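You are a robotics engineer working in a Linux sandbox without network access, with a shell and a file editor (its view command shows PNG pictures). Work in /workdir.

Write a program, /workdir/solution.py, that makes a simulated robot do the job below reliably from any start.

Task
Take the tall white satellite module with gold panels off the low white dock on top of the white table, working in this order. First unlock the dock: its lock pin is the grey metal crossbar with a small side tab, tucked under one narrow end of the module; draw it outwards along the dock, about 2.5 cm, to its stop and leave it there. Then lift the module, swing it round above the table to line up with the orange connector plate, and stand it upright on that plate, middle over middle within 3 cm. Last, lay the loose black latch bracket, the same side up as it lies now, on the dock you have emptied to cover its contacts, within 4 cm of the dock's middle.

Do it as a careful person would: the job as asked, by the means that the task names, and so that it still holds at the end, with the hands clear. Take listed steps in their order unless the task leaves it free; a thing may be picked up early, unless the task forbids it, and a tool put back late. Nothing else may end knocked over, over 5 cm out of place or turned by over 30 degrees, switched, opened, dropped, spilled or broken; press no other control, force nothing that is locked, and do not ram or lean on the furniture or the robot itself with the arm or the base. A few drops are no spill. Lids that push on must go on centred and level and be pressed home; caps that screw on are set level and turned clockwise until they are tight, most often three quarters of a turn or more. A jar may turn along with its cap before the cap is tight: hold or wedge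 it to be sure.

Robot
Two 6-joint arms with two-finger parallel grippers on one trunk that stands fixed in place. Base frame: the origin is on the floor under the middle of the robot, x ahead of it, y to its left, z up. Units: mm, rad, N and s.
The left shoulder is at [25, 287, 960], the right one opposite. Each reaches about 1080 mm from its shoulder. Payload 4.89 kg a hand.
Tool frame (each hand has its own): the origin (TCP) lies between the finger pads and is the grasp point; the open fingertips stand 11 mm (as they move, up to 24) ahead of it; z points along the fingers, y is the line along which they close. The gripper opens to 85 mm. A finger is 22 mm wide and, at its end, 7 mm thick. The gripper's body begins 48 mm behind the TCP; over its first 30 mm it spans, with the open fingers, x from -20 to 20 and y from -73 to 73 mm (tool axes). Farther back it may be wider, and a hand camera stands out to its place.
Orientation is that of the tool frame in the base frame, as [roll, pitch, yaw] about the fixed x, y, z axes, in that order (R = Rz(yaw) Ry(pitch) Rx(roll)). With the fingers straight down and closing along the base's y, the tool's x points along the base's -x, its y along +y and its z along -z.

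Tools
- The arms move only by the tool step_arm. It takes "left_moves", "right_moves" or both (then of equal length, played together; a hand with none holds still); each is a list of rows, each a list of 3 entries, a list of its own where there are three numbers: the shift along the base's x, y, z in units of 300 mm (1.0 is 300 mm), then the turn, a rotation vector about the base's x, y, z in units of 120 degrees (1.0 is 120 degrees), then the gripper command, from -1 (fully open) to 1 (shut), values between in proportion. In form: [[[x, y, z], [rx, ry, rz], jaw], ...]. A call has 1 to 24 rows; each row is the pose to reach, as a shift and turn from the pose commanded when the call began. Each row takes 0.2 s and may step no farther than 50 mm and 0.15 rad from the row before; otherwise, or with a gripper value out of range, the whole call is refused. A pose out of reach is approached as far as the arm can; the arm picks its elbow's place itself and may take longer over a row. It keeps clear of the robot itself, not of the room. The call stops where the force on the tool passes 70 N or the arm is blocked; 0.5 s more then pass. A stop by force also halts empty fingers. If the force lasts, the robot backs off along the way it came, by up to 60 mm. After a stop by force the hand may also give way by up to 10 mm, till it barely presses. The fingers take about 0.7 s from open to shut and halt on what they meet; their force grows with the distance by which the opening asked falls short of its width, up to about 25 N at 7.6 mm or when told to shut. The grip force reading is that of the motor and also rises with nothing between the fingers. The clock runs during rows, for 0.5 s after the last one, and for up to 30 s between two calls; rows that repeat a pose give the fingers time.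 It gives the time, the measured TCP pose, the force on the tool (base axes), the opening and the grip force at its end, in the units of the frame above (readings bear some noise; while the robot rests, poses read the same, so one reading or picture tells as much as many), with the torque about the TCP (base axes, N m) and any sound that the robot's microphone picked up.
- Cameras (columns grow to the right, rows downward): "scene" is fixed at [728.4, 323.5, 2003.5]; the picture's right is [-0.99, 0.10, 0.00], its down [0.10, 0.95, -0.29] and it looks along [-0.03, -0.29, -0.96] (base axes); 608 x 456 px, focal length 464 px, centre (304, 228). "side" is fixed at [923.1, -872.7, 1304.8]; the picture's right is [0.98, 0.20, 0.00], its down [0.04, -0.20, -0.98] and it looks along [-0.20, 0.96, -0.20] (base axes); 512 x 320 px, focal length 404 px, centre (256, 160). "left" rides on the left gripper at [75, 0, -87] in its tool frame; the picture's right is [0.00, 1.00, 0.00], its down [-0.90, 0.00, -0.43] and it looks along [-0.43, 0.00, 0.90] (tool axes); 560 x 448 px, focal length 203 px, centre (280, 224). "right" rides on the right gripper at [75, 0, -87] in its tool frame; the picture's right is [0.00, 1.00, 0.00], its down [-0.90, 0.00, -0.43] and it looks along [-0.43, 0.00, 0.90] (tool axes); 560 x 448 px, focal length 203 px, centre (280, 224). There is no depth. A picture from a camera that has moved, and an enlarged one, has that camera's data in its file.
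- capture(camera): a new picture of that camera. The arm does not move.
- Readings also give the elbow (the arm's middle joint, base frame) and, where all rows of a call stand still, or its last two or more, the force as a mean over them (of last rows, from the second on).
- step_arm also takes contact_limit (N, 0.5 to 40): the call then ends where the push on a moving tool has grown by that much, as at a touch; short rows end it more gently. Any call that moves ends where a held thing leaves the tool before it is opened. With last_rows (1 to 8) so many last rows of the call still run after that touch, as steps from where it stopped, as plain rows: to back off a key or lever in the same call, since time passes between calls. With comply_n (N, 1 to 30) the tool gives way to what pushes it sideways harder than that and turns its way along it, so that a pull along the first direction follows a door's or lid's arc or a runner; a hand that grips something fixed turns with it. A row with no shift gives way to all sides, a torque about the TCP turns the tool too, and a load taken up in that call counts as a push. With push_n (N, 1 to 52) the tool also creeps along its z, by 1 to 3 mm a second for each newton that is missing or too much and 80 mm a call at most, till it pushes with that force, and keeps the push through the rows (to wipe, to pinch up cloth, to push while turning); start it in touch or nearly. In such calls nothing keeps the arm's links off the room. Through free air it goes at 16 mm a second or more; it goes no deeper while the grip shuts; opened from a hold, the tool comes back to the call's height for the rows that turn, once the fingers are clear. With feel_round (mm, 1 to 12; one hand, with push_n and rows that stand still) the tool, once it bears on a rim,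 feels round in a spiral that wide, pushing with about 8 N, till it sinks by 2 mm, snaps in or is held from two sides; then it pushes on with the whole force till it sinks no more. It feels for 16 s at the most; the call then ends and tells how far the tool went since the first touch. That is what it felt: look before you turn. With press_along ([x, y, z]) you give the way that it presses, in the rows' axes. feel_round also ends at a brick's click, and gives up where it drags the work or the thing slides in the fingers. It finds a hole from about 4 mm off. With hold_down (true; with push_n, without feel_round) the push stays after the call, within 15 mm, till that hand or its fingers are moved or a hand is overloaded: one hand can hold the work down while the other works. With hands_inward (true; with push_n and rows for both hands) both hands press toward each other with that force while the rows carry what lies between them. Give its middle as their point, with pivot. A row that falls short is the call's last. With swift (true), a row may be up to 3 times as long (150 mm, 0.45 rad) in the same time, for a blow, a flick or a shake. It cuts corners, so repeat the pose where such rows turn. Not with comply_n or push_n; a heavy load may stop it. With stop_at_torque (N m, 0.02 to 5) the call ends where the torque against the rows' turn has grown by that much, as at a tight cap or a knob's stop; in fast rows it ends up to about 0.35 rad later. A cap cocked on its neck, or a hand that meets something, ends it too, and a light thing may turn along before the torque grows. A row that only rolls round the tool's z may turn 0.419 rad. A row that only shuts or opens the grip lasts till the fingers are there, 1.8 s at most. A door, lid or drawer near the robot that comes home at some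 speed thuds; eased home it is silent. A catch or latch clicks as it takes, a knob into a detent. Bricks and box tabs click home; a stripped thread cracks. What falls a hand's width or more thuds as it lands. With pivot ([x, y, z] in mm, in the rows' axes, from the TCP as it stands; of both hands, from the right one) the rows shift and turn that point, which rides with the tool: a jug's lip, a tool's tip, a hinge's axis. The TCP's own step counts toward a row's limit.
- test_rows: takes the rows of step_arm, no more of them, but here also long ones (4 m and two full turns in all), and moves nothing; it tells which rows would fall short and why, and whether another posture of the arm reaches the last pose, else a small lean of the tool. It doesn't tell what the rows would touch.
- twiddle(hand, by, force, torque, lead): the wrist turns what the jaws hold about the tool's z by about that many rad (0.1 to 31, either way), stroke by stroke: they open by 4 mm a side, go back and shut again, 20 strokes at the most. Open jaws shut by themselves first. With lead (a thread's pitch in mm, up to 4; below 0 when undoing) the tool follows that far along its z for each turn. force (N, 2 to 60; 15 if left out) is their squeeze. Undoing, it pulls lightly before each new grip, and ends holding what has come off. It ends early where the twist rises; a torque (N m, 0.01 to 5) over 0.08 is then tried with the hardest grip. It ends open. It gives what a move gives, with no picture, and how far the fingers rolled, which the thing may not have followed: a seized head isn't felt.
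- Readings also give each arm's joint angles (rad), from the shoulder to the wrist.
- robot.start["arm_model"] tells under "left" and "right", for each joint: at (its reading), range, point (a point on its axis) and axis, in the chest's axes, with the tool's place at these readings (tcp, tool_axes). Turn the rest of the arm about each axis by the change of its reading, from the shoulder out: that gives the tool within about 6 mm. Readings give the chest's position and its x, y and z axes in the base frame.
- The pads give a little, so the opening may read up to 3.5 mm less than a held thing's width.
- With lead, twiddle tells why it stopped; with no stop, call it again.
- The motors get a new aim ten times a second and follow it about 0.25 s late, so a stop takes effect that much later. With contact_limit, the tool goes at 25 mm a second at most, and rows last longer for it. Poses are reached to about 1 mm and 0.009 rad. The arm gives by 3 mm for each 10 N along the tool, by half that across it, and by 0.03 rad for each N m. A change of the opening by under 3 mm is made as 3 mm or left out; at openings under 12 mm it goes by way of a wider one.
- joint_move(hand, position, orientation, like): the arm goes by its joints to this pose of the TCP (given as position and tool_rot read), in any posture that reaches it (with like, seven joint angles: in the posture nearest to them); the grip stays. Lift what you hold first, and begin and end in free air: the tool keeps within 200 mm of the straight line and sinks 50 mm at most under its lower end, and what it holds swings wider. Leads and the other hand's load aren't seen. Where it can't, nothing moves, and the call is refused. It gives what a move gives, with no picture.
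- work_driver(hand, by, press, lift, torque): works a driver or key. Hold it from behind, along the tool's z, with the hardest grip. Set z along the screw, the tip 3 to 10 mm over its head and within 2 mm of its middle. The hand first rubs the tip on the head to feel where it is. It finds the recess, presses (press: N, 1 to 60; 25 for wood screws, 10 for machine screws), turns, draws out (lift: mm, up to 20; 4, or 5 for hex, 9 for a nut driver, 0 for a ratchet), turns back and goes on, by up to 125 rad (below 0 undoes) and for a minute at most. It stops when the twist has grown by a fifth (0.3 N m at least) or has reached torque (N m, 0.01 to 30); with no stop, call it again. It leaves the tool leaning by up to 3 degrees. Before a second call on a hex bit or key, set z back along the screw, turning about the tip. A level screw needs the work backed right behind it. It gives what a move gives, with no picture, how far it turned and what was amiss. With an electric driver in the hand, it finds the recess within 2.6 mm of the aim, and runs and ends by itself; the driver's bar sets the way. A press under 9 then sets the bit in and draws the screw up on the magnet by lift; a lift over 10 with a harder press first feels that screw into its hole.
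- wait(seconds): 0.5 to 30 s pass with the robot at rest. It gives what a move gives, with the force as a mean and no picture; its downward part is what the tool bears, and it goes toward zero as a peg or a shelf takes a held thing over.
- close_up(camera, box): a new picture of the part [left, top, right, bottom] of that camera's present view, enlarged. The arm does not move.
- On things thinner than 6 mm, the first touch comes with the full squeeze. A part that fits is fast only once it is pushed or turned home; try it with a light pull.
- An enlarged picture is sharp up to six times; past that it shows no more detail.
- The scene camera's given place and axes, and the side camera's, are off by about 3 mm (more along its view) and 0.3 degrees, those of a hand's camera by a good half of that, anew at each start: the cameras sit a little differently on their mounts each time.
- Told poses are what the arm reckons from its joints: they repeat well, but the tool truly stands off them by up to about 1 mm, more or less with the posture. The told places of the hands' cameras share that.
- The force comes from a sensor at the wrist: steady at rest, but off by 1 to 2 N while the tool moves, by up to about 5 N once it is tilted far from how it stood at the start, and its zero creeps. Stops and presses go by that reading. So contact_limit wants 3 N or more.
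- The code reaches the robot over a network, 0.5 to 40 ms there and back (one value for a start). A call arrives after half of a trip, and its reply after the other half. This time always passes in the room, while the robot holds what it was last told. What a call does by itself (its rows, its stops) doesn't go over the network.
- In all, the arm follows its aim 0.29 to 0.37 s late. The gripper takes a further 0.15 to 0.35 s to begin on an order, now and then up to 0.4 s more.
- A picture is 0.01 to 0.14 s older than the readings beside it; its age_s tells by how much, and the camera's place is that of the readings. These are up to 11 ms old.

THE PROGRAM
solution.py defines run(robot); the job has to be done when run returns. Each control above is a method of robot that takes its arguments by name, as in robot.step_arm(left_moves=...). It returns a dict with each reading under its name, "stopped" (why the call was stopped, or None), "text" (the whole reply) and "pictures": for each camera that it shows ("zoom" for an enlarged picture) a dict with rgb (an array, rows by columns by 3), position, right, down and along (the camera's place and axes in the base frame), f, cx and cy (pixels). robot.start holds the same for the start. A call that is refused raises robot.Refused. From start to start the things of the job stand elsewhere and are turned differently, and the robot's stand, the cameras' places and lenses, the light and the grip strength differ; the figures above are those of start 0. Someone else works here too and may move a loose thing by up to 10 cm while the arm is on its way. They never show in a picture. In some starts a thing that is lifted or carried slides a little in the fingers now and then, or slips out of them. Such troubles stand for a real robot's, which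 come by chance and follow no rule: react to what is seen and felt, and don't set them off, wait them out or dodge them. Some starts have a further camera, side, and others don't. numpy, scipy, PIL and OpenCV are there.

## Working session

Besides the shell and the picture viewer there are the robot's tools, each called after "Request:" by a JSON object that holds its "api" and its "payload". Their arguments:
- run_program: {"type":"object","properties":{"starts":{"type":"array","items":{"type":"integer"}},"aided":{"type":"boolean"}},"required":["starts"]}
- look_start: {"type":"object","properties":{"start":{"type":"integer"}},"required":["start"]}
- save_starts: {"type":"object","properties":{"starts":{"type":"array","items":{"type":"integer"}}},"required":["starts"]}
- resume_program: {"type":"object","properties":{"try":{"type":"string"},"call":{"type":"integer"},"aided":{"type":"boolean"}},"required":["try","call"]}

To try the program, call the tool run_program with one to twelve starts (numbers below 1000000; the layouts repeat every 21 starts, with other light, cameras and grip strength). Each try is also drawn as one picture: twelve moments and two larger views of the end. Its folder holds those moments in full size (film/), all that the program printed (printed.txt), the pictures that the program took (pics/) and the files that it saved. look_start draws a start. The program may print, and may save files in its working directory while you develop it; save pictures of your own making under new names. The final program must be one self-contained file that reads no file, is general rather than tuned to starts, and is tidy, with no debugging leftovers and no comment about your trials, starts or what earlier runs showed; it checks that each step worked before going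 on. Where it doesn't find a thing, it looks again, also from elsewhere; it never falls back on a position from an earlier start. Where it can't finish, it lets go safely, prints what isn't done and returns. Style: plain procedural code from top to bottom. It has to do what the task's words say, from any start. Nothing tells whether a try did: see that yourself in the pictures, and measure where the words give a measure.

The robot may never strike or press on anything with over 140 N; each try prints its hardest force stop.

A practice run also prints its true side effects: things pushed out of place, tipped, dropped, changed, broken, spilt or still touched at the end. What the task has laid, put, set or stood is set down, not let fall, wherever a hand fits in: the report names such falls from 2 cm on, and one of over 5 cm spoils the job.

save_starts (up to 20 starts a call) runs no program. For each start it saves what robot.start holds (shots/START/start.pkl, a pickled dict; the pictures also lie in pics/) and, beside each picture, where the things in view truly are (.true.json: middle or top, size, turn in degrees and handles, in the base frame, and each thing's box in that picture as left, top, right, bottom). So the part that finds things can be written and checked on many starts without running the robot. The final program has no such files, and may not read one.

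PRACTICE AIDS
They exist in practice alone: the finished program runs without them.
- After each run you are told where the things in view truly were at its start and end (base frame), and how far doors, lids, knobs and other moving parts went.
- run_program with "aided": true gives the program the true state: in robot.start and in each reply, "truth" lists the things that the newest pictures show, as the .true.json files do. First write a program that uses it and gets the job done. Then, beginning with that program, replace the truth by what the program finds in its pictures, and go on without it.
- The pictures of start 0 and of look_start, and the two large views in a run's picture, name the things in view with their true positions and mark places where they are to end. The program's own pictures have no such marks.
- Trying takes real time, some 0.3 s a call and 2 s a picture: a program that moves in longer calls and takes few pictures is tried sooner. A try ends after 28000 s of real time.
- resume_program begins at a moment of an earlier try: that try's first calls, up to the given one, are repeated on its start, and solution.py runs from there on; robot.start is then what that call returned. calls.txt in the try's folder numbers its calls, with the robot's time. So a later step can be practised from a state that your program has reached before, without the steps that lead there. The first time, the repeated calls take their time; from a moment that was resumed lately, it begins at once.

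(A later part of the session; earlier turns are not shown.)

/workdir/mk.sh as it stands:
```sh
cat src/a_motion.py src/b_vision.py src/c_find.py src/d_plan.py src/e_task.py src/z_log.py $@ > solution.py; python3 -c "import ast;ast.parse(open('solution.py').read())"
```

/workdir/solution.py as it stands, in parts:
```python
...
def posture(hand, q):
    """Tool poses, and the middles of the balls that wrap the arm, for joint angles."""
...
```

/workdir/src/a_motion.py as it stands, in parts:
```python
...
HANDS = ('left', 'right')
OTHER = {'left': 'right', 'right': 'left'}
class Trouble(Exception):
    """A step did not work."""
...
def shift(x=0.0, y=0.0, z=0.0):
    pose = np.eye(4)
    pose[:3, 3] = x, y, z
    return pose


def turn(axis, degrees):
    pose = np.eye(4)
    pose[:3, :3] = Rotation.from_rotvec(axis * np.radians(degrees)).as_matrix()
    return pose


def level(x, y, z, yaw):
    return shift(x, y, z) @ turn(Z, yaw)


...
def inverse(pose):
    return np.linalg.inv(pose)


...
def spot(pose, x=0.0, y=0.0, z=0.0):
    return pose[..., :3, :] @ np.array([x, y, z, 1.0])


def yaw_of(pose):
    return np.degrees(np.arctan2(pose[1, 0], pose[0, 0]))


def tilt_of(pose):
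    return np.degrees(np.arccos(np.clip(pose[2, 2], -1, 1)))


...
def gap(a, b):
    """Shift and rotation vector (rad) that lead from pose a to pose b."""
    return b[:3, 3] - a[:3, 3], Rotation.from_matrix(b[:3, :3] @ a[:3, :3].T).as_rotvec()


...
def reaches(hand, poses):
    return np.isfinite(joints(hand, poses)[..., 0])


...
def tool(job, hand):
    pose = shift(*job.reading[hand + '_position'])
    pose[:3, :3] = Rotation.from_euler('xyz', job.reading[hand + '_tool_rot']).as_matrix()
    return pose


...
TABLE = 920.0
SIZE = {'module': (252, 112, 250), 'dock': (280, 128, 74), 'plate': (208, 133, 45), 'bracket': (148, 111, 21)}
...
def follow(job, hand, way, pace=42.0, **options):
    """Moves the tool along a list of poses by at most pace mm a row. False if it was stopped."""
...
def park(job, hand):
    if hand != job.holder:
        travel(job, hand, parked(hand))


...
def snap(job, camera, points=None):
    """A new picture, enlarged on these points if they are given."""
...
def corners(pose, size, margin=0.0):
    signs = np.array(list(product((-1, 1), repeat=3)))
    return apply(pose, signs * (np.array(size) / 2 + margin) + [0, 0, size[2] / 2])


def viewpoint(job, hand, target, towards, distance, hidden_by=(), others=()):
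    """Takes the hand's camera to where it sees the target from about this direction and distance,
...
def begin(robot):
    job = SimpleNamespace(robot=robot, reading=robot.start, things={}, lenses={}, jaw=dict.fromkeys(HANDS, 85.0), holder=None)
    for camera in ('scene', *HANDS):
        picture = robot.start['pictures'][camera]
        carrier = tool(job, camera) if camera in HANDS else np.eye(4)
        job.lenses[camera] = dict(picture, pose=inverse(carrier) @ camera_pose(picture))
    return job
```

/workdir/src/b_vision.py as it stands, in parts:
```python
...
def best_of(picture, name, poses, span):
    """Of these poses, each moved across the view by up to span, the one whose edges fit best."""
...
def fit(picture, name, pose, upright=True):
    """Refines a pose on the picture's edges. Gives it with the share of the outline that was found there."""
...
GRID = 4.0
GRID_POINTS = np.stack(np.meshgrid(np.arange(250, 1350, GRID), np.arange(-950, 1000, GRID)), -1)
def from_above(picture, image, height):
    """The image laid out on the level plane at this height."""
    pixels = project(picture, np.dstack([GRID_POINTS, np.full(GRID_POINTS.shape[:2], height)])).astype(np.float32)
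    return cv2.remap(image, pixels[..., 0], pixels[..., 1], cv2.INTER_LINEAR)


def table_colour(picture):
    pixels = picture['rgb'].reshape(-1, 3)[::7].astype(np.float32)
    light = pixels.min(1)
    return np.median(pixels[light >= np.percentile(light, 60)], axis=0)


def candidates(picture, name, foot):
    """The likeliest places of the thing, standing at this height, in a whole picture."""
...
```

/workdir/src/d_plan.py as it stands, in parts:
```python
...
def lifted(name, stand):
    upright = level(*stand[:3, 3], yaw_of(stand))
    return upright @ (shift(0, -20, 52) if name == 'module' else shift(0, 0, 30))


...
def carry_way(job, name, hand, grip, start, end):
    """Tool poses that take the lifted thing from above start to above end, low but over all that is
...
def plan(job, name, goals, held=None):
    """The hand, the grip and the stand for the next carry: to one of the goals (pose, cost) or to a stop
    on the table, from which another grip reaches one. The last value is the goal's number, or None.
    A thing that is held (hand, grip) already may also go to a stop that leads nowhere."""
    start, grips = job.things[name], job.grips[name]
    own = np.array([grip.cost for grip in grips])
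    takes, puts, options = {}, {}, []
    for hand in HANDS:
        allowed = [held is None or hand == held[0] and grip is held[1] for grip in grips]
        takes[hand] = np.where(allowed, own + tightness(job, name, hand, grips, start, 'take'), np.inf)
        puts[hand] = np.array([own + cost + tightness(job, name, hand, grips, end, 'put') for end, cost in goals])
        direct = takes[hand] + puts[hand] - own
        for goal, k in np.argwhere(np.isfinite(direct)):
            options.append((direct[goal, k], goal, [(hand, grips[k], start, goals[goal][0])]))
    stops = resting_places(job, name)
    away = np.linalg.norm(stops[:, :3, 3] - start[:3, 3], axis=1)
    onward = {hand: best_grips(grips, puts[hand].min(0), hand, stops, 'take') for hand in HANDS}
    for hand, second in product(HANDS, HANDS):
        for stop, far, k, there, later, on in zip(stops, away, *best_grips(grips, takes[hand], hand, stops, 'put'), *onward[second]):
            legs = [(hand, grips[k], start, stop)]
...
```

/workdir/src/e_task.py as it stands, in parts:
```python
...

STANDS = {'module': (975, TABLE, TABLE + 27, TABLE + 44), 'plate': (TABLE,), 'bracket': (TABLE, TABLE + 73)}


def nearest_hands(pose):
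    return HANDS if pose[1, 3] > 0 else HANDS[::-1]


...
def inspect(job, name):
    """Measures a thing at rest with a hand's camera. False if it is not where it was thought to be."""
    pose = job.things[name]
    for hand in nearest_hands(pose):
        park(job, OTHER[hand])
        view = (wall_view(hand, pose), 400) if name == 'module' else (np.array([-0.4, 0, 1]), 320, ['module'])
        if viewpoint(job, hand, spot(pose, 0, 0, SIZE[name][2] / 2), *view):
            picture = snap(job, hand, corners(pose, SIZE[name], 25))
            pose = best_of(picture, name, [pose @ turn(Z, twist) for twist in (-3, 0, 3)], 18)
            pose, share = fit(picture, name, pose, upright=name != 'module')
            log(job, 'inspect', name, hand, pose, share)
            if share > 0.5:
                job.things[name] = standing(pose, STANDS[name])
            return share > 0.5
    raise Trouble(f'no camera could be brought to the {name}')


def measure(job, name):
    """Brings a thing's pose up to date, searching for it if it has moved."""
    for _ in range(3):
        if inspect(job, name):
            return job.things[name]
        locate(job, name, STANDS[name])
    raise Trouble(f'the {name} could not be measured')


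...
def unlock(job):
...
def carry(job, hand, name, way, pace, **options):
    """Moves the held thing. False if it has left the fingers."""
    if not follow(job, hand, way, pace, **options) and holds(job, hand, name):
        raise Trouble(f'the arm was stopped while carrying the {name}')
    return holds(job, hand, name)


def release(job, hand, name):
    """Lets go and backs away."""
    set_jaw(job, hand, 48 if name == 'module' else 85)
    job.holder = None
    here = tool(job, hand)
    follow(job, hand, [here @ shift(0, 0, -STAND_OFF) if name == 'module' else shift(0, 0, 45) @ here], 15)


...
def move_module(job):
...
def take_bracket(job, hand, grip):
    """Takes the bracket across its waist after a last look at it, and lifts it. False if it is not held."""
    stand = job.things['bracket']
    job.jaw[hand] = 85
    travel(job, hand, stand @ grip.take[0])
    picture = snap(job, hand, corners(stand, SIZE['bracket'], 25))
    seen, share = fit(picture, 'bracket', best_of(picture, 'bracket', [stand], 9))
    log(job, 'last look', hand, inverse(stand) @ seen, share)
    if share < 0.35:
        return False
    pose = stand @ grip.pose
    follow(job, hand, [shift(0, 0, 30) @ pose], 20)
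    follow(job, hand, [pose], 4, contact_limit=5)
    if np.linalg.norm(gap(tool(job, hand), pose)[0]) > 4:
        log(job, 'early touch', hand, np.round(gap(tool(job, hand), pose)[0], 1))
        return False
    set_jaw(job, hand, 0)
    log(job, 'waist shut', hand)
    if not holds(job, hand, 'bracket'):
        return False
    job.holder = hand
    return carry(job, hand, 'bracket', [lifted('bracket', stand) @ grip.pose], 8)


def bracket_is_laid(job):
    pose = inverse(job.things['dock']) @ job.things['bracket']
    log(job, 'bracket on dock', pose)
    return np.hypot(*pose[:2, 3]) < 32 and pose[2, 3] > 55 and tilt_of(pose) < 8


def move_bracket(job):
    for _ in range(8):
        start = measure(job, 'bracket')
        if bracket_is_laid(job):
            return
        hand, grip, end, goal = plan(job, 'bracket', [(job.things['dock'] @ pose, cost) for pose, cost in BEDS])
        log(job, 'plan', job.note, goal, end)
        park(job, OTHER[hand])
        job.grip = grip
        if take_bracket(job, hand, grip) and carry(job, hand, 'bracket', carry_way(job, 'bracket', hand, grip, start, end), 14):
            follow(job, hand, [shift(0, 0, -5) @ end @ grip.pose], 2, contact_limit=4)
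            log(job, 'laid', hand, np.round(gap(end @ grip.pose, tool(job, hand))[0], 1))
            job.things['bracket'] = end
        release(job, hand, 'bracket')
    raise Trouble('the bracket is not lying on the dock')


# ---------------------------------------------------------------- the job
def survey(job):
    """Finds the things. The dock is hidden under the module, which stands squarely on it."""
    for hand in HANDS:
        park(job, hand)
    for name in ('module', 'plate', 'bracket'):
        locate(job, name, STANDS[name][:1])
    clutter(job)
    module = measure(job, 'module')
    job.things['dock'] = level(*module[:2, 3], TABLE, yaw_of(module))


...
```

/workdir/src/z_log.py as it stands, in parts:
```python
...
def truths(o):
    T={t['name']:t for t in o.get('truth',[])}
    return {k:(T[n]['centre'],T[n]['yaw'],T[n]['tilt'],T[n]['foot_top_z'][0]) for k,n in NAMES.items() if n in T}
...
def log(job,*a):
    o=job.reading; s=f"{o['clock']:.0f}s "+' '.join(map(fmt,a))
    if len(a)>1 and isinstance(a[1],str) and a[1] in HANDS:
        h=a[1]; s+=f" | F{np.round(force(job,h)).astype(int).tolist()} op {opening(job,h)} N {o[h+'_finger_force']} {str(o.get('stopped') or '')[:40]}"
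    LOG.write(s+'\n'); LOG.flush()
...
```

View /workdir/runs/031_start327/film.png

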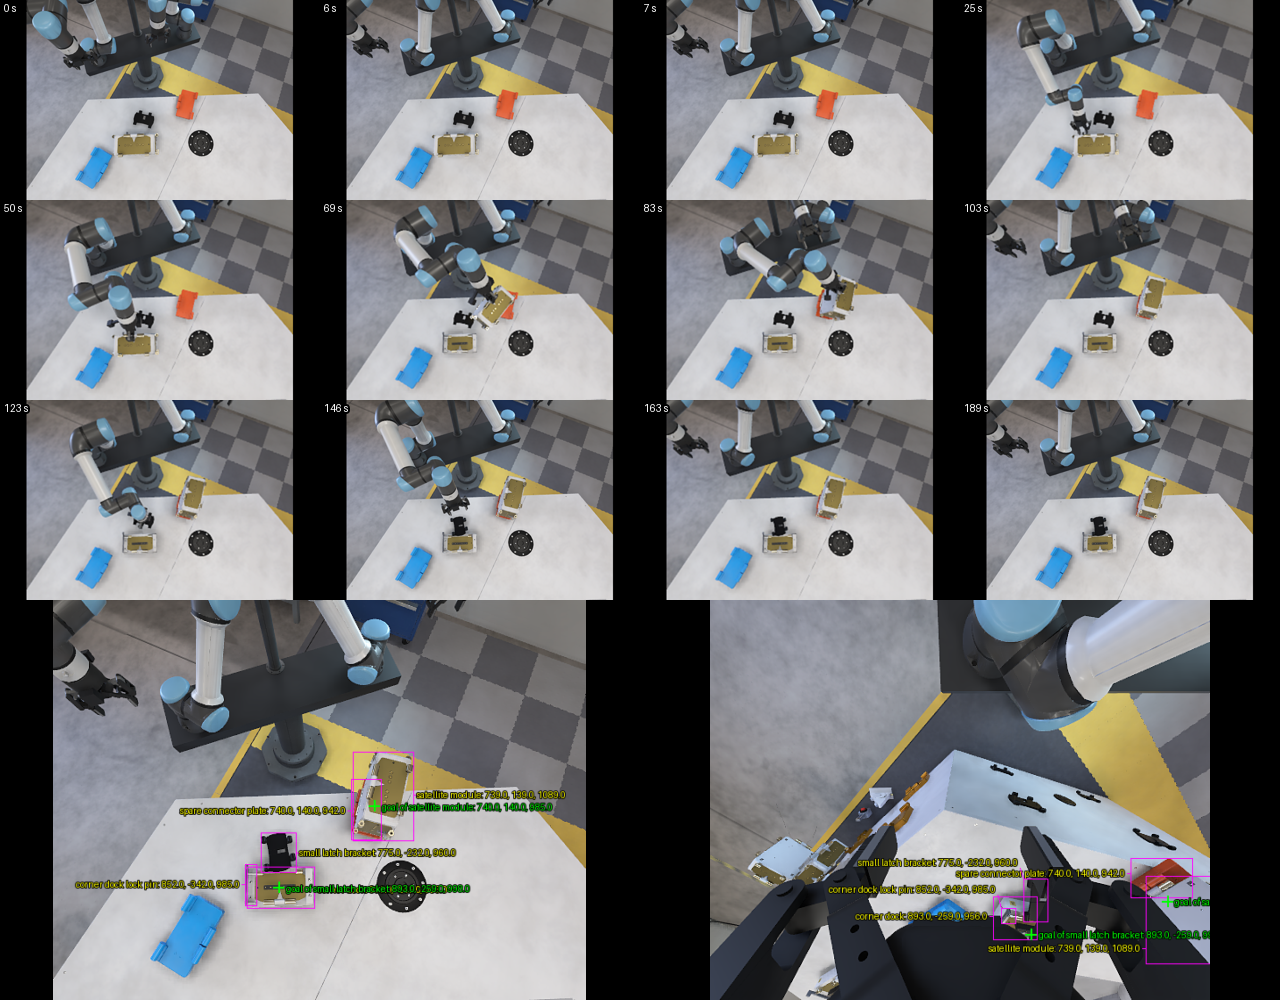

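```bash
cd /workdir; tail -32 runs/031_start327/calls.txt | cut -c1-140; ls runs/031_start327/pics | grep png | tail -22 | tr '\n' ' '
```

```text
87 157.8 s capture
88 158.3 s close_up
89 158.4 s close_up
90 158.5 s close_up
91 159.0 s close_up
92 159.1 s close_up
93 159.2 s close_up
94 163.2 s step_arm
95 167.1 s step_arm
96 167.1 s capture
97 167.5 s close_up
98 167.7 s close_up
99 167.9 s close_up
100 168.6 s close_up
101 168.7 s close_up
102 168.9 s close_up
103 172.7 s step_arm
104 175.7 s step_arm
105 175.8 s capture
106 176.2 s close_up
107 176.3 s close_up
108 177.1 s close_up
109 177.2 s close_up
110 180.1 s step_arm
111 183.1 s step_arm
112 183.2 s capture
113 183.8 s close_up
114 184.0 s close_up
115 184.6 s close_up
116 184.8 s close_up
117 187.7 s step_arm
118 188.6 s step_arm
109_zoom.png 110_zoom.png 111_zoom.png 112_zoom.png 113_zoom.png 117_left.png 118_zoom.png 119_zoom.png 120_zoom.png 121_zoom.png 122_zoom.png 123_zoom.png 127_right.png 128_zoom.png 129_zoom.png 130_zoom.png 131_zoom.png 135_left.png 136_zoom.png 137_zoom.png 138_zoom.png 139_zoom.png 
```

```bash
cd /workdir; python3 -c "
from solution import *
print(posture('right',np.array([0.06,0.78,0.78,1.57,1.57,1.02]))[0][:3,3])
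import util,glob
from PIL import Image
fs=sorted(glob.glob('runs/031_start327/pics/*.png')); print([f.split('/')[-1] for f in fs][12:30])
"; sed -n 68,88p runs/031_start327/calls.txt | tr '\n' ';'
```

```text
[ 843.8116476  -238.48016453 1025.3824915 ]
['025_zoom.png', '029_zoom.png', '048_zoom.png', '050_zoom.png', '052_zoom.png', '055_zoom.png', '057_zoom.png', '068_zoom.png', '072_zoom.png', '076_zoom.png', '090_zoom.png', '091_scene.png', '092_zoom.png', '093_zoom.png', '094_zoom.png', '095_zoom.png', '096_zoom.png', '097_zoom.png']
68 142.8 s step_arm;69 145.6 s step_arm;70 145.6 s close_up;71 145.7 s capture;72 146.2 s close_up;73 146.4 s close_up;74 146.6 s close_up;75 147.3 s close_up;76 147.4 s close_up;77 147.6 s close_up;78 151.7 s step_arm;79 151.8 s capture;80 152.4 s close_up;81 152.5 s close_up;82 152.7 s close_up;83 153.3 s close_up;84 153.5 s close_up;85 153.7 s close_up;86 157.8 s step_arm;87 157.8 s capture;88 158.3 s close_up;
```

```bash
cd /workdir; cat > src/c_find.py <<'E'


# The heights at which each thing may stand: on the dock, the table or the plate.
STANDS = {'module': (975, TABLE, TABLE + 27, TABLE + 44), 'plate': (TABLE,), 'bracket': (TABLE, TABLE + 73)}


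def nearest_stand(name, z):
    return min(STANDS[name], key=lambda height: abs(height - z))


def standing(name, pose):
    """The pose made exactly level at one of the thing's heights, if it is nearly so."""
    height = nearest_stand(name, pose[2, 3])
    if tilt_of(pose) > 1.5 or abs(height - pose[2, 3]) > 8:
        return pose
    return level(*spot(pose, 0, 0, 15)[:2], height, yaw_of(pose))


def level_fit(picture, name, guess):
    """The best fit of the thing standing level near a guess, either way round."""
    fits = []
    for half_turn in (0, 180):
        poses = [guess @ turn(Z, half_turn + twist) for twist in (-4, 0, 4)]
        fits.append(fit(picture, name, best_of(picture, name, poses, 15)))
    return max(fits, key=lambda entry: entry[1])


def askew_fit(picture, name, guess):
    """The best fit of the thing near a guess if it has been dropped and one of its sides is propped up."""
    eye, half = picture['pose'][:3, 3], SIZE[name][2] / 2
    ray = spot(guess, 0, 0, half) - eye
    foot = nearest_stand(name, corners(guess, SIZE[name])[:, 2].min())
    fits = []
    for half_turn, way in product((0, 180), range(0, 360, 90)):
        poses = []
        for tilt, aside, twist in product((8, 16, 24, 32, 40), (-30, 0, 30), (-8, 0, 8)):
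            pose = turn(Z, yaw_of(guess) + half_turn + twist) @ turn(turn(Z, way + aside)[:3, 0], tilt) @ shift(0, 0, -half)
            height = foot - corners(pose, SIZE[name], -3)[:, 2].min()
            poses.append(shift(*eye + ray * (height - eye[2]) / ray[2]) @ pose)
        fits.append(fit(picture, name, best_of(picture, name, poses, 15), upright=False))
    return max(fits, key=lambda entry: entry[1])


def whole_views(job):
    """Whole pictures of the table: the scene camera's, then the hands' from several places."""
    for hand in HANDS:
        park(job, hand)
    yield snap(job, 'scene')
    for y in (-200, 200, -550, 550):
        hand = 'left' if y > 0 else 'right'
        if viewpoint(job, hand, np.array([780.0, y, TABLE]), np.array([-0.5, 0, 1]), 620):
            yield snap(job, hand)
            park(job, hand)


def locate(job, name):
    """Searches the table for the thing, enlarging each likely place."""
    for picture in whole_views(job):
        looks = []
        for foot in STANDS[name]:
            for guess in candidates(picture, name, foot):
                close = snap(job, picture['camera'], corners(guess, SIZE[name], 25))
                looks.append((close, guess))
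                pose, share = level_fit(close, name, guess)
                log(job, 'locate', name, picture['camera'], pose, share)
                if share > 0.6:
                    job.things[name] = level(*pose[:2, 3], foot, yaw_of(pose))
                    return
        fits = [askew_fit(close, name, guess) for close, guess in looks if name != 'plate']
        for pose, share in sorted(fits, key=lambda entry: -entry[1]):
            log(job, 'locate askew', name, picture['camera'], pose, share)
            if share > 0.5:
                job.things[name] = pose
                return
    raise Trouble(f'the {name} was not found')


def clutter(job):
    """Where the scene camera sees something other than bare table, on the grid."""
    picture = snap(job, 'scene')
    colours = (cv2.GaussianBlur(picture['rgb'].astype(np.float32), (0, 0), 1) + 5) / (table_colour(picture) + 5)
    bare = (colours.max(-1) > 0.5) & (colours.max(-1) < 1.35 * colours.min(-1))
    job.clutter = ndimage.binary_opening(from_above(picture, bare.astype(np.float32), TABLE + 15) < 0.5, iterations=2)


def cluttered(job, points):
    cells = np.round((points[..., :2] - GRID_POINTS[0, 0]) / GRID).astype(int)
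    rows, columns = job.clutter.shape
    return job.clutter[np.clip(cells[..., 1], 0, rows - 1), np.clip(cells[..., 0], 0, columns - 1)]
E
python3 - <<'E'
p='/workdir/src/e_task.py'; s=open(p).read()
s=s.replace('''STANDS = {'module': (975, TABLE, TABLE + 27, TABLE + 44), 'plate': (TABLE,), 'bracket': (TABLE, TABLE + 73)}


''','')
s=s.replace('''            pose = best_of(picture, name, [pose @ turn(Z, twist) for twist in (-3, 0, 3)], 18)
            pose, share = fit(picture, name, pose, upright=name != 'module')
            log(job, 'inspect', name, hand, pose, share)
            if share > 0.5:
                job.things[name] = standing(pose, STANDS[name])
            return share > 0.5
''','''            near = best_of(picture, name, [pose @ turn(Z, twist) for twist in (-3, 0, 3)], 18)
            seen, share = fit(picture, name, near, upright=name != 'module' and tilt_of(pose) < 1.5)
            log(job, 'inspect', name, hand, seen, share)
            if share < 0.6 and name != 'plate':
                seen, share = askew_fit(picture, name, pose)
                log(job, 'inspect askew', name, hand, seen, share)
            if share > 0.5:
                job.things[name] = standing(name, seen)
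            return share > 0.5
''')
s=s.replace("        locate(job, name, STANDS[name])\n","        locate(job, name)\n")
s=s.replace('''    for hand in HANDS:
        park(job, hand)
    for name in ('module', 'plate', 'bracket'):
        locate(job, name, STANDS[name][:1])
''','''    for name in ('module', 'plate', 'bracket'):
        locate(job, name)
''')
s=s.replace('''    pose = stand @ grip.pose
    follow(job, hand, [shift(0, 0, 30) @ pose], 20)
    follow(job, hand, [pose], 4, contact_limit=5)
    if np.linalg.norm(gap(tool(job, hand), pose)[0]) > 4:
''','''    deeper = 5 if tilt_of(stand) > 3 else 0
    pose = stand @ shift(0, 0, -deeper) @ grip.pose
    follow(job, hand, [stand @ shift(0, 0, 30) @ grip.pose], 20)
    follow(job, hand, [pose], 4, contact_limit=5)
    if np.linalg.norm(gap(tool(job, hand), pose)[0]) > 6 + deeper:
''')
s=s.replace('''    return carry(job, hand, 'bracket', [lifted('bracket', stand) @ grip.pose], 8)
''','''    up = lifted('bracket', stand)
    return carry(job, hand, 'bracket', [shift(*gap(stand, up)[0]) @ pose, up @ grip.pose], 8)
''')
s=s.replace("    return np.hypot(*pose[:2, 3]) < 32 and pose[2, 3] > 55 and tilt_of(pose) < 8\n","    return np.hypot(*pose[:2, 3]) < 32 and pose[2, 3] > 55 and tilt_of(pose) < 6 and abs(pose[0, 0]) > 0.65\n")
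s=s.replace('''            job.things['bracket'] = end
        release(job, hand, 'bracket')
''','''            job.things['bracket'] = end
        release(job, hand, 'bracket')
        if job.things['bracket'] is not end:
            locate(job, 'bracket')
''')
open(p,'w').write(s)
p='/workdir/src/d_plan.py'; s=open(p).read()
s=s.replace('''    upright = level(*stand[:3, 3], yaw_of(stand))
''','''    upright = level(*stand[:3, 3] + 2.5 * tilt_of(stand) * Z, yaw_of(stand))
''')
open(p,'w').write(s)
E
cat > src/x_drop.py <<'E'

def tr(job):
    r=job.robot.capture(camera='scene'); t=truths(r).get('bracket'); log(job,'   TRUTH',t)
def run(robot):
    job=begin(robot); rng=np.random.default_rng(int(abs(robot.start['left_position'][0])*10))
    survey(job); unlock(job); move_module(job); move_bracket(job)
    for k in range(7):
        start=job.things['bracket']; hand=nearest_hands(job.things['dock'])[0]
        grip=[g for g in job.grips['bracket'] if g.label==0 and reaches(hand,start@np.array(g.take)).all()]
        for _ in range(200):
            end=job.things['dock']@level(rng.uniform(-90,90),rng.uniform(-115,-35),73,rng.uniform(0,360))
            ways=[(g,carry_way(job,'bracket',hand,g,start,end)) for g in grip if reaches(hand,end@g.pose)]; ways=[w for w in ways if w[1] is not None]
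            if ways: break
        g,way=ways[0]; log(job,'=== DROP',inverse(job.things['dock'])@end); park(job,OTHER[hand])
        take_bracket(job,hand,g) and carry(job,hand,'bracket',way,20)
        release(job,hand,'bracket'); park(job,hand); tr(job)
        try: locate(job,'bracket'); move_bracket(job); tr(job)
        except Trouble as e: log(job,'FAILED',e); return
E
sh mk.sh src/x_drop.py
```

```text
(no output)
```

Request:
{"api": "run_program", "payload": {"starts": [320,322], "aided": true}}

```text
start 320: the program ran to its end; ended at 244 s after 125 calls; force stops 0; side effects: spare bracket was dropped, not set down; small latch bracket was let fall 9 cm into its place; picture: runs/032_start320/film.png
truly, at the start (base frame, mm): corner dock lock pin middle [832.0, 383.0, 985.0], slid to 26.0 (shut 0.0, open 26.0); satellite module middle [815.0, 447.0, 1100.0], turned -62.0 degrees; spare connector plate middle [474.0, 581.0, 942.0], turned -52.0 degrees; small latch bracket middle [717.0, 267.0, 930.0], turned 67.0 degrees; corner dock middle [815.0, 447.0, 956.0], turned -62.0 degrees
truly, at the end (base frame, mm): corner dock lock pin middle [844.0, 360.0, 985.0], slid to -0.0 (shut 0.0, open 26.0); satellite module middle [480.0, 590.0, 1072.0], turned -52.0 degrees; spare connector plate middle [473.0, 581.0, 942.0], turned -52.0 degrees; small latch bracket middle [651.0, 519.0, 930.0], turned 82.0 degrees; corner dock middle [815.0, 447.0, 956.0], turned -62.0 degrees; corner dock contact block middle [815.0, 447.0, 984.0], slid to -0.0 (shut 0.0, open 3.0)
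truly, parts that move: corner dock lock pin slides from 0 (shut) to 26 (open) mm: 26 at the start, -0 to 26 on the way, -0 at the end; corner dock contact block slides from 0 (shut) to 3 (open) mm: -0 at the start, -0 to 0.1 on the way, -0 at the end

start 322: the program ran to its end; ended at 598 s after 302 calls; force stops 0; side effects: none; picture: runs/032_start322/film.png
truly, at the start (base frame, mm): corner dock lock pin middle [789.0, -529.0, 985.0], slid to 26.0 (shut 0.0, open 26.0); satellite module middle [822.0, -472.0, 1100.0], turned -107.0 degrees; spare connector plate middle [813.0, 3.0, 942.0], turned -110.0 degrees; small latch bracket middle [632.0, -398.0, 930.0], turned -21.0 degrees; corner dock middle [822.0, -472.0, 956.0], turned -107.0 degrees
truly, at the end (base frame, mm): corner dock lock pin middle [781.0, -554.0, 985.0], slid to -0.0 (shut 0.0, open 26.0); satellite module middle [824.0, -2.0, 1072.0], turned -110.0 degrees; spare connector plate middle [813.0, 3.0, 942.0], turned -110.0 degrees; small latch bracket middle [817.0, -473.0, 1005.0], turned 72.0 degrees; corner dock middle [822.0, -472.0, 956.0], turned -107.0 degrees; corner dock contact block middle [822.0, -472.0, 984.0], slid to -0.0 (shut 0.0, open 3.0); connector plate middle [868.0, -801.0, 942.0], turned -47.0 degrees
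truly, parts that move: corner dock lock pin slides from 0 (shut) to 26 (open) mm: 26 at the start, -0 to 26 on the way, -0 at the end; corner dock contact block slides from 0 (shut) to 3 (open) mm: -0 at the start, -0 to 1.8 on the way, -0 at the end
```

```bash
cd /workdir; for d in runs/032*; do echo "#### $d"; cat $d/printed.txt | tail -12; sed -n '/=== DROP/,$p' $d/log.txt | grep -v -E "last look|laid|plan|waist shut.*op 6[89]" | cut -c1-125; done
```

```text
#### runs/032_start320
129s === DROP [76.3 -105.1 73.0 yaw -116.0 sw -0.0 nod -0.0]
151s    TRUTH ([718.0, 337.0, 930.0], -175.0, 0, 920.0)
152s locate bracket scene [722.7 337.4 920.8 yaw -174.3 sw 0.0 nod -0.0] 0.77
157s inspect bracket left [717.4 338.1 921.5 yaw -174.8 sw 0.1 nod -0.4] 0.77
157s bracket on dock [52.5 -135.4 0.0 yaw -112.5 sw -0.0 nod -0.0]
167s    !! left 7.80 the left forearm leant on something, up to 56 N hardest press of base, trunk or arm so far: 55 N [-0.08 
167s early touch left [-1.3  2.6 -7.3] | F[0, 0, 0] op 85.1 N 0.1 
168s    !! left 0.60 the left forearm leant on something, up to 55 N hardest press of base, trunk or arm so far: 55 N [-0.08 
170s    !! left 7.70 the left forearm leant on something, up to 49 N hardest press of base, trunk or arm so far: 55 N [-0.08 
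174s    !! left 0.50 hardest press of base, trunk or arm so far: 55 N [-0.92 -0.59  1.63  1.04  1.57 -0.92] | F[0, 0, 0] op 8
174s locate bracket scene [722.8 337.4 920.6 yaw -174.4 sw 0.0 nod -0.0] 0.76
179s    !! left 0.90 hardest press of base, trunk or arm so far: 55 N [ 0.05  0.03  1.67  2.08  1.59 -1.53] | F[0, 0, 0] op 8
179s inspect bracket left [717.6 337.8 921.4 yaw -174.8 sw 0.1 nod -0.3] 0.76
179s bracket on dock [52.9 -135.4 0.0 yaw -112.5 sw -0.0 nod -0.0]
185s    !! left 0.70 hardest press of base, trunk or arm so far: 55 N [-0.08  0.45  1.29  1.66  1.57  0.01] | F[1, 0, -1] op 
186s    !! left 0.40 hardest press of base, trunk or arm so far: 55 N [-0.08  0.48  1.39  1.78  1.57  0.01] | F[1, 0, -1] op 
191s    !! left 0.50 the left forearm leant on something, up to 24 N hardest press of base, trunk or arm so far: 55 N [-0.08 
193s    !! left 3.50 hardest press of base, trunk or arm so far: 55 N [-0.08  0.48  1.4   1.79  1.57  0.01] | F[0, -1, -2] op
197s    !! left 2.50 hardest press of base, trunk or arm so far: 55 N [-0.13  0.55  1.16  1.61  1.62 -0.58] | F[-9, 1, 1] op 
201s    !! left 2.60 hardest press of base, trunk or arm so far: 55 N stopped in row 17 (left hand): the held thing left the 
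202s    !! left 0.10 hardest press of base, trunk or arm so far: 55 N [-0.19  0.66  0.98  1.62  1.64 -1.25] | F[0, -1, 0] op 
204s    !! left 0.50 hardest press of base, trunk or arm so far: 55 N [-0.19  0.66  0.86  1.5   1.64 -1.25] | F[1, 0, 0] op 8
209s    !! left 0.40 hardest press of base, trunk or arm so far: 55 N [-0.91 -0.58  1.63  1.04  1.57 -0.92] | F[2, 0, 0] op 8
209s locate bracket scene [857.0 478.7 924.7 yaw 123.3 sw 0.2 nod -0.0] 0.37
209s locate bracket scene [637.9 844.4 922.2 yaw -148.0 sw -0.0 nod -0.0] 0.16
209s locate bracket scene [832.9 457.9 994.1 yaw 123.4 sw -0.2 nod -0.0] 0.74
214s    !! left 0.30 hardest press of base, trunk or arm so far: 55 N [-0.17  0.24  1.25  1.85  1.5  -1.73] | F[0, 0, 0] op 8
214s inspect bracket left [827.8 458.5 993.0 yaw 123.0 sw -0.1 nod 0.0] 0.72
214s bracket on dock [-2.7 18.3 73.0 yaw -174.8 sw -0.0 nod -0.0]
214s    TRUTH ([828.0, 457.0, 1005.0], 123.0, 2, 992.0)
214s === DROP [-87.1 -77.1 73.0 yaw 123.9 sw -0.0 nod -0.0]
217s    !! left 0.70 hardest press of base, trunk or arm so far: 55 N [-0.22  0.68  0.76  1.45  1.58 -1.22] | F[0, 0, 0] op 8
218s    !! left 0.40 hardest press of base, trunk or arm so far: 55 N [-0.22  0.68  0.92  1.59  1.57 -1.22] | F[1, 0, 0] op 8
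223s    !! left 0.30 hardest press of base, trunk or arm so far: 55 N [-0.23  0.68  0.99  1.67  1.57 -1.22] | F[0, 0, 0] op 6
225s    !! left 0.50 hardest press of base, trunk or arm so far: 55 N [-0.22  0.67  0.92  1.59  1.57 -1.22] | F[0, 0, -1] op 
229s    !! left 0.70 hardest press of base, trunk or arm so far: 55 N [-0.32  0.37  1.43  1.8   1.57 -2.38] | F[1, 0, -1] op 
230s    !! left 0.10 hardest press of base, trunk or arm so far: 55 N [-0.32  0.37  1.43  1.8   1.57 -2.38] | F[1, 0, 0] op 8
232s    !! left 0.90 hardest press of base, trunk or arm so far: 55 N [-0.32  0.35  1.34  1.69  1.57 -2.38] | F[0, 0, 0] op 8
236s    !! left 0.80 hardest press of base, trunk or arm so far: 55 N [-0.44 -0.13  1.38  1.48  1.41 -1.73] | F[1, 0, 0] op 8
239s    !! left 1.40 hardest press of base, trunk or arm so far: 55 N [-0.92 -0.59  1.63  1.04  1.57 -0.92] | F[1, 0, 0] op 8
239s    TRUTH ([651.0, 519.0, 930.0], 82.0, 0, 920.0)
239s locate bracket scene [655.6 518.9 922.1 yaw 82.3 sw -0.0 nod -0.2] 0.80
244s    !! left 1.00 hardest press of base, trunk or arm so far: 55 N [-0.35  0.38  1.06  1.48  1.57 -0.35] | F[1, 0, -1] op 
244s inspect bracket left [649.6 519.6 921.3 yaw 81.9 sw -0.0 nod -0.1] 0.91
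244s bracket on dock [-139.6 -111.0 0.0 yaw 144.2 sw -0.0 nod -0.0]
244s FAILED no arm can move the bracket where it has to go
#### runs/032_start322
136s === DROP [85.4 -93.3 73.0 yaw 135.2 sw -0.0 nod -0.0]
152s    !! right 0.70 stopped in row 5 (right hand): the held thing left the tool; the commanded pose is now the measured one
160s    TRUTH ([819.0, -469.0, 1005.0], 74.0, 0, 995.0)
160s locate bracket scene [811.4 -471.3 920.0 yaw -106.0 sw -0.0 nod -0.0] 0.40
160s locate bracket scene [324.7 -150.3 918.0 yaw -11.3 sw 0.0 nod -0.0] 0.12
160s locate bracket scene [956.0 -57.5 917.8 yaw -147.4 sw -0.0 nod 0.0] 0.15
160s locate bracket scene [815.6 -468.0 992.8 yaw 74.1 sw -0.0 nod -0.1] 0.91
166s inspect bracket right [817.5 -473.7 996.4 yaw 73.7 sw -0.0 nod -0.0] 0.70
166s bracket on dock [1.4 0.5 73.0 yaw -178.8 sw -0.0 nod -0.0]
166s    TRUTH ([819.0, -469.0, 1005.0], 74.0, 0, 995.0)
166s === DROP [-34.2 -35.0 73.0 yaw -90.5 sw -0.0 nod -0.0]
196s    TRUTH ([712.0, -428.0, 961.0], -178.0, 25, 915.0)
197s locate bracket scene [702.2 -432.3 920.4 yaw -1.0 sw 0.0 nod -0.0] 0.43
197s locate bracket scene [324.6 -150.5 917.7 yaw -11.4 sw 0.0 nod -0.0] 0.12
197s locate bracket scene [955.7 -56.5 917.6 yaw -148.7 sw -0.0 nod 0.0] 0.16
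197s locate bracket scene [707.7 -423.5 995.3 yaw -1.1 sw -0.0 nod -0.0] 0.37
197s locate bracket scene [258.5 -447.1 997.1 yaw 99.6 sw 0.0 nod 0.0] 0.16
197s locate bracket scene [940.0 -96.1 990.2 yaw 22.7 sw -0.0 nod -0.0] 0.24
197s locate askew bracket scene [712.4 -429.8 947.6 yaw -177.9 sw -7.7 nod 23.0] 0.85
219s inspect bracket right [711.6 -430.8 951.2 yaw -178.1 sw -8.9 nod 23.1] 0.84
219s bracket on dock [-7.7 -113.4 31.2 yaw -70.6 sw -8.9 nod 23.1]
257s inspect bracket right [815.6 -471.9 995.8 yaw 72.4 sw -0.1 nod -0.1] 0.68
257s bracket on dock [0.2 -1.8 73.0 yaw 179.9 sw -0.0 nod -0.0]
257s    TRUTH ([817.0, -474.0, 1005.0], 72.0, 0, 995.0)
257s === DROP [-42.7 -52.2 73.0 yaw 8.4 sw -0.0 nod -0.0]
287s    TRUTH ([688.0, -409.0, 930.0], -120.0, 0, 920.0)
288s locate bracket scene [684.0 -408.9 918.6 yaw -119.3 sw -0.1 nod 0.1] 0.92
293s inspect bracket right [683.7 -410.0 918.8 yaw -119.2 sw 0.1 nod 0.0] 0.93
293s bracket on dock [-19.0 -146.3 0.0 yaw -11.7 sw -0.0 nod -0.0]
306s    !! right 0.80 stopped in row 5 (right hand): the held thing left the tool; the commanded pose is now the measured one
313s locate bracket scene [682.5 -411.9 918.1 yaw -117.1 sw -0.1 nod 0.1] 0.92
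317s inspect bracket right [682.1 -412.9 919.4 yaw -117.4 sw -0.0 nod -0.1] 0.92
317s bracket on dock [-15.8 -147.0 0.0 yaw -9.9 sw -0.0 nod -0.0]
356s inspect bracket right [815.7 -471.8 995.8 yaw 71.9 sw -0.1 nod -0.1] 0.67
356s bracket on dock [0.1 -1.8 73.0 yaw 179.4 sw -0.0 nod -0.0]
356s    TRUTH ([817.0, -474.0, 1005.0], 72.0, 0, 995.0)
356s === DROP [-74.3 -95.5 73.0 yaw -124.1 sw -0.0 nod -0.0]
378s    TRUTH ([695.0, -365.0, 930.0], 115.0, 0, 920.0)
378s locate bracket scene [690.0 -365.0 918.2 yaw 114.9 sw -0.1 nod 0.0] 1.00
382s inspect bracket right [689.6 -365.7 920.0 yaw 114.4 sw -0.1 nod 0.1] 0.85
382s bracket on dock [-63.1 -154.0 0.0 yaw -138.1 sw -0.0 nod -0.0]
397s    !! right 38.00 stopped in row 8 (right hand): the held thing left the tool; the commanded pose is now the measured on
404s locate bracket scene [681.9 -358.1 917.9 yaw 124.3 sw -0.1 nod 0.0] 1.00
409s inspect bracket right [682.0 -358.5 919.5 yaw 123.9 sw -0.1 nod 0.1] 0.90
409s bracket on dock [-67.7 -163.4 0.0 yaw -128.6 sw -0.0 nod -0.0]
436s inspect bracket right [815.6 -471.5 996.0 yaw 72.9 sw -0.1 nod -0.0] 0.69
436s bracket on dock [-0.1 -2.0 73.0 yaw -179.6 sw -0.0 nod -0.0]
436s    TRUTH ([817.0, -474.0, 1005.0], 73.0, 0, 995.0)
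436s === DROP [61.7 -83.1 73.0 yaw 91.9 sw -0.0 nod -0.0]
451s    !! right 0.50 stopped in row 5 (right hand): the held thing left the tool; the commanded pose is now the measured one
459s    TRUTH ([815.0, -472.0, 1005.0], 73.0, 2, 993.0)
459s locate bracket scene [807.0 -474.6 920.2 yaw 73.9 sw 0.0 nod 0.0] 0.37
459s locate bracket scene [324.7 -150.4 918.1 yaw -11.7 sw 0.0 nod -0.0] 0.11
459s locate bracket scene [955.6 -56.4 918.0 yaw -148.6 sw 0.0 nod 0.0] 0.16
459s locate bracket scene [811.3 -470.9 992.6 yaw 73.1 sw 0.0 nod -0.0] 0.91
465s inspect bracket right [807.1 -475.3 995.1 yaw 74.0 sw 0.0 nod -0.0] 0.24
465s inspect askew bracket right [810.5 -475.8 998.1 yaw -107.6 sw -7.4 nod -3.6] 0.54
465s bracket on dock [5.5 -5.6 78.1 yaw -0.0 sw -7.4 nod -3.6]
476s    !! right 10.30  [-0.23  0.55  1.23  1.94  1.65 -1.5 ] | F[-5, 2, 16] op 42.0 N 31.6 
476s waist shut right | F[-5, 2, 16] op 42.0 N 31.6 
481s    !! right 10.80  [-0.23  0.52  1.18  1.88  1.65 -1.5 ] | F[0, 0, 0] op 85.1 N 0.1 
485s locate bracket scene [823.3 -477.8 922.0 yaw 79.0 sw 0.0 nod -0.0] 0.36
485s locate bracket scene [324.8 -148.5 918.1 yaw 168.9 sw -0.0 nod 0.0] 0.10
485s locate bracket scene [955.5 -57.0 918.1 yaw -148.5 sw 0.0 nod 0.0] 0.13
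485s locate bracket scene [826.8 -473.9 992.5 yaw 78.3 sw -0.1 nod -0.1] 0.86
490s inspect bracket right [827.7 -479.4 996.1 yaw 78.0 sw -0.0 nod -0.0] 0.58
490s inspect askew bracket right [828.2 -479.7 997.1 yaw 78.3 sw -4.1 nod -0.4] 0.82
490s bracket on dock [3.8 12.5 77.1 yaw -174.2 sw -4.1 nod -0.4]
490s    TRUTH ([830.0, -475.0, 1005.0], 78.0, 2, 992.0)
490s === DROP [-41.1 -79.2 73.0 yaw 66.2 sw -0.0 nod -0.0]
507s    !! right 8.10 stopped in row 6 (right hand): the held thing left the tool; the commanded pose is now the measured one
515s    TRUTH ([828.0, -474.0, 1005.0], 78.0, 0, 995.0)
515s locate bracket scene [818.9 -487.5 921.9 yaw 77.9 sw 0.0 nod 0.0] 0.39
515s locate bracket scene [324.6 -150.2 917.7 yaw -11.1 sw 0.0 nod 0.0] 0.13
515s locate bracket scene [955.2 -56.7 917.6 yaw -148.8 sw 0.0 nod 0.0] 0.15
515s locate bracket scene [824.6 -473.7 993.0 yaw 78.8 sw -0.0 nod -0.1] 0.89
520s inspect bracket right [826.5 -480.0 996.2 yaw 78.6 sw -0.2 nod -0.0] 0.75
520s bracket on dock [4.6 11.0 73.0 yaw -173.9 sw -0.0 nod -0.0]
520s    TRUTH ([828.0, -474.0, 1005.0], 78.0, 0, 995.0)
520s === DROP [43.1 -51.1 73.0 yaw 53.4 sw -0.0 nod -0.0]
544s    !! right 0.50 stopped in row 17 (right hand): the held thing left the tool; the commanded pose is now the measured on
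551s    TRUTH ([780.0, -464.0, 1003.0], -169.0, 11, 975.0)
551s locate bracket scene [769.3 -476.1 921.7 yaw -168.8 sw -0.0 nod -0.0] 0.45
551s locate bracket scene [324.8 -148.6 918.1 yaw 169.0 sw -0.0 nod 0.0] 0.10
551s locate bracket scene [955.7 -56.5 917.6 yaw -148.7 sw 0.0 nod 0.0] 0.17
551s locate bracket scene [777.1 -464.9 990.9 yaw -168.9 sw -0.0 nod 0.0] 0.64
557s inspect bracket right [778.2 -470.2 998.9 yaw -168.6 sw -0.0 nod 0.1] 0.49
557s inspect askew bracket right [779.8 -470.5 994.4 yaw -168.7 sw -7.8 nod 6.9] 0.79
557s bracket on dock [9.7 -36.5 74.4 yaw -61.1 sw -7.8 nod 6.9]
598s inspect bracket right [816.1 -470.4 995.9 yaw 72.6 sw -0.1 nod -0.1] 0.71
598s bracket on dock [-1.4 -1.8 73.0 yaw -179.8 sw -0.0 nod -0.0]
598s    TRUTH ([817.0, -473.0, 1005.0], 72.0, 0, 995.0)
```

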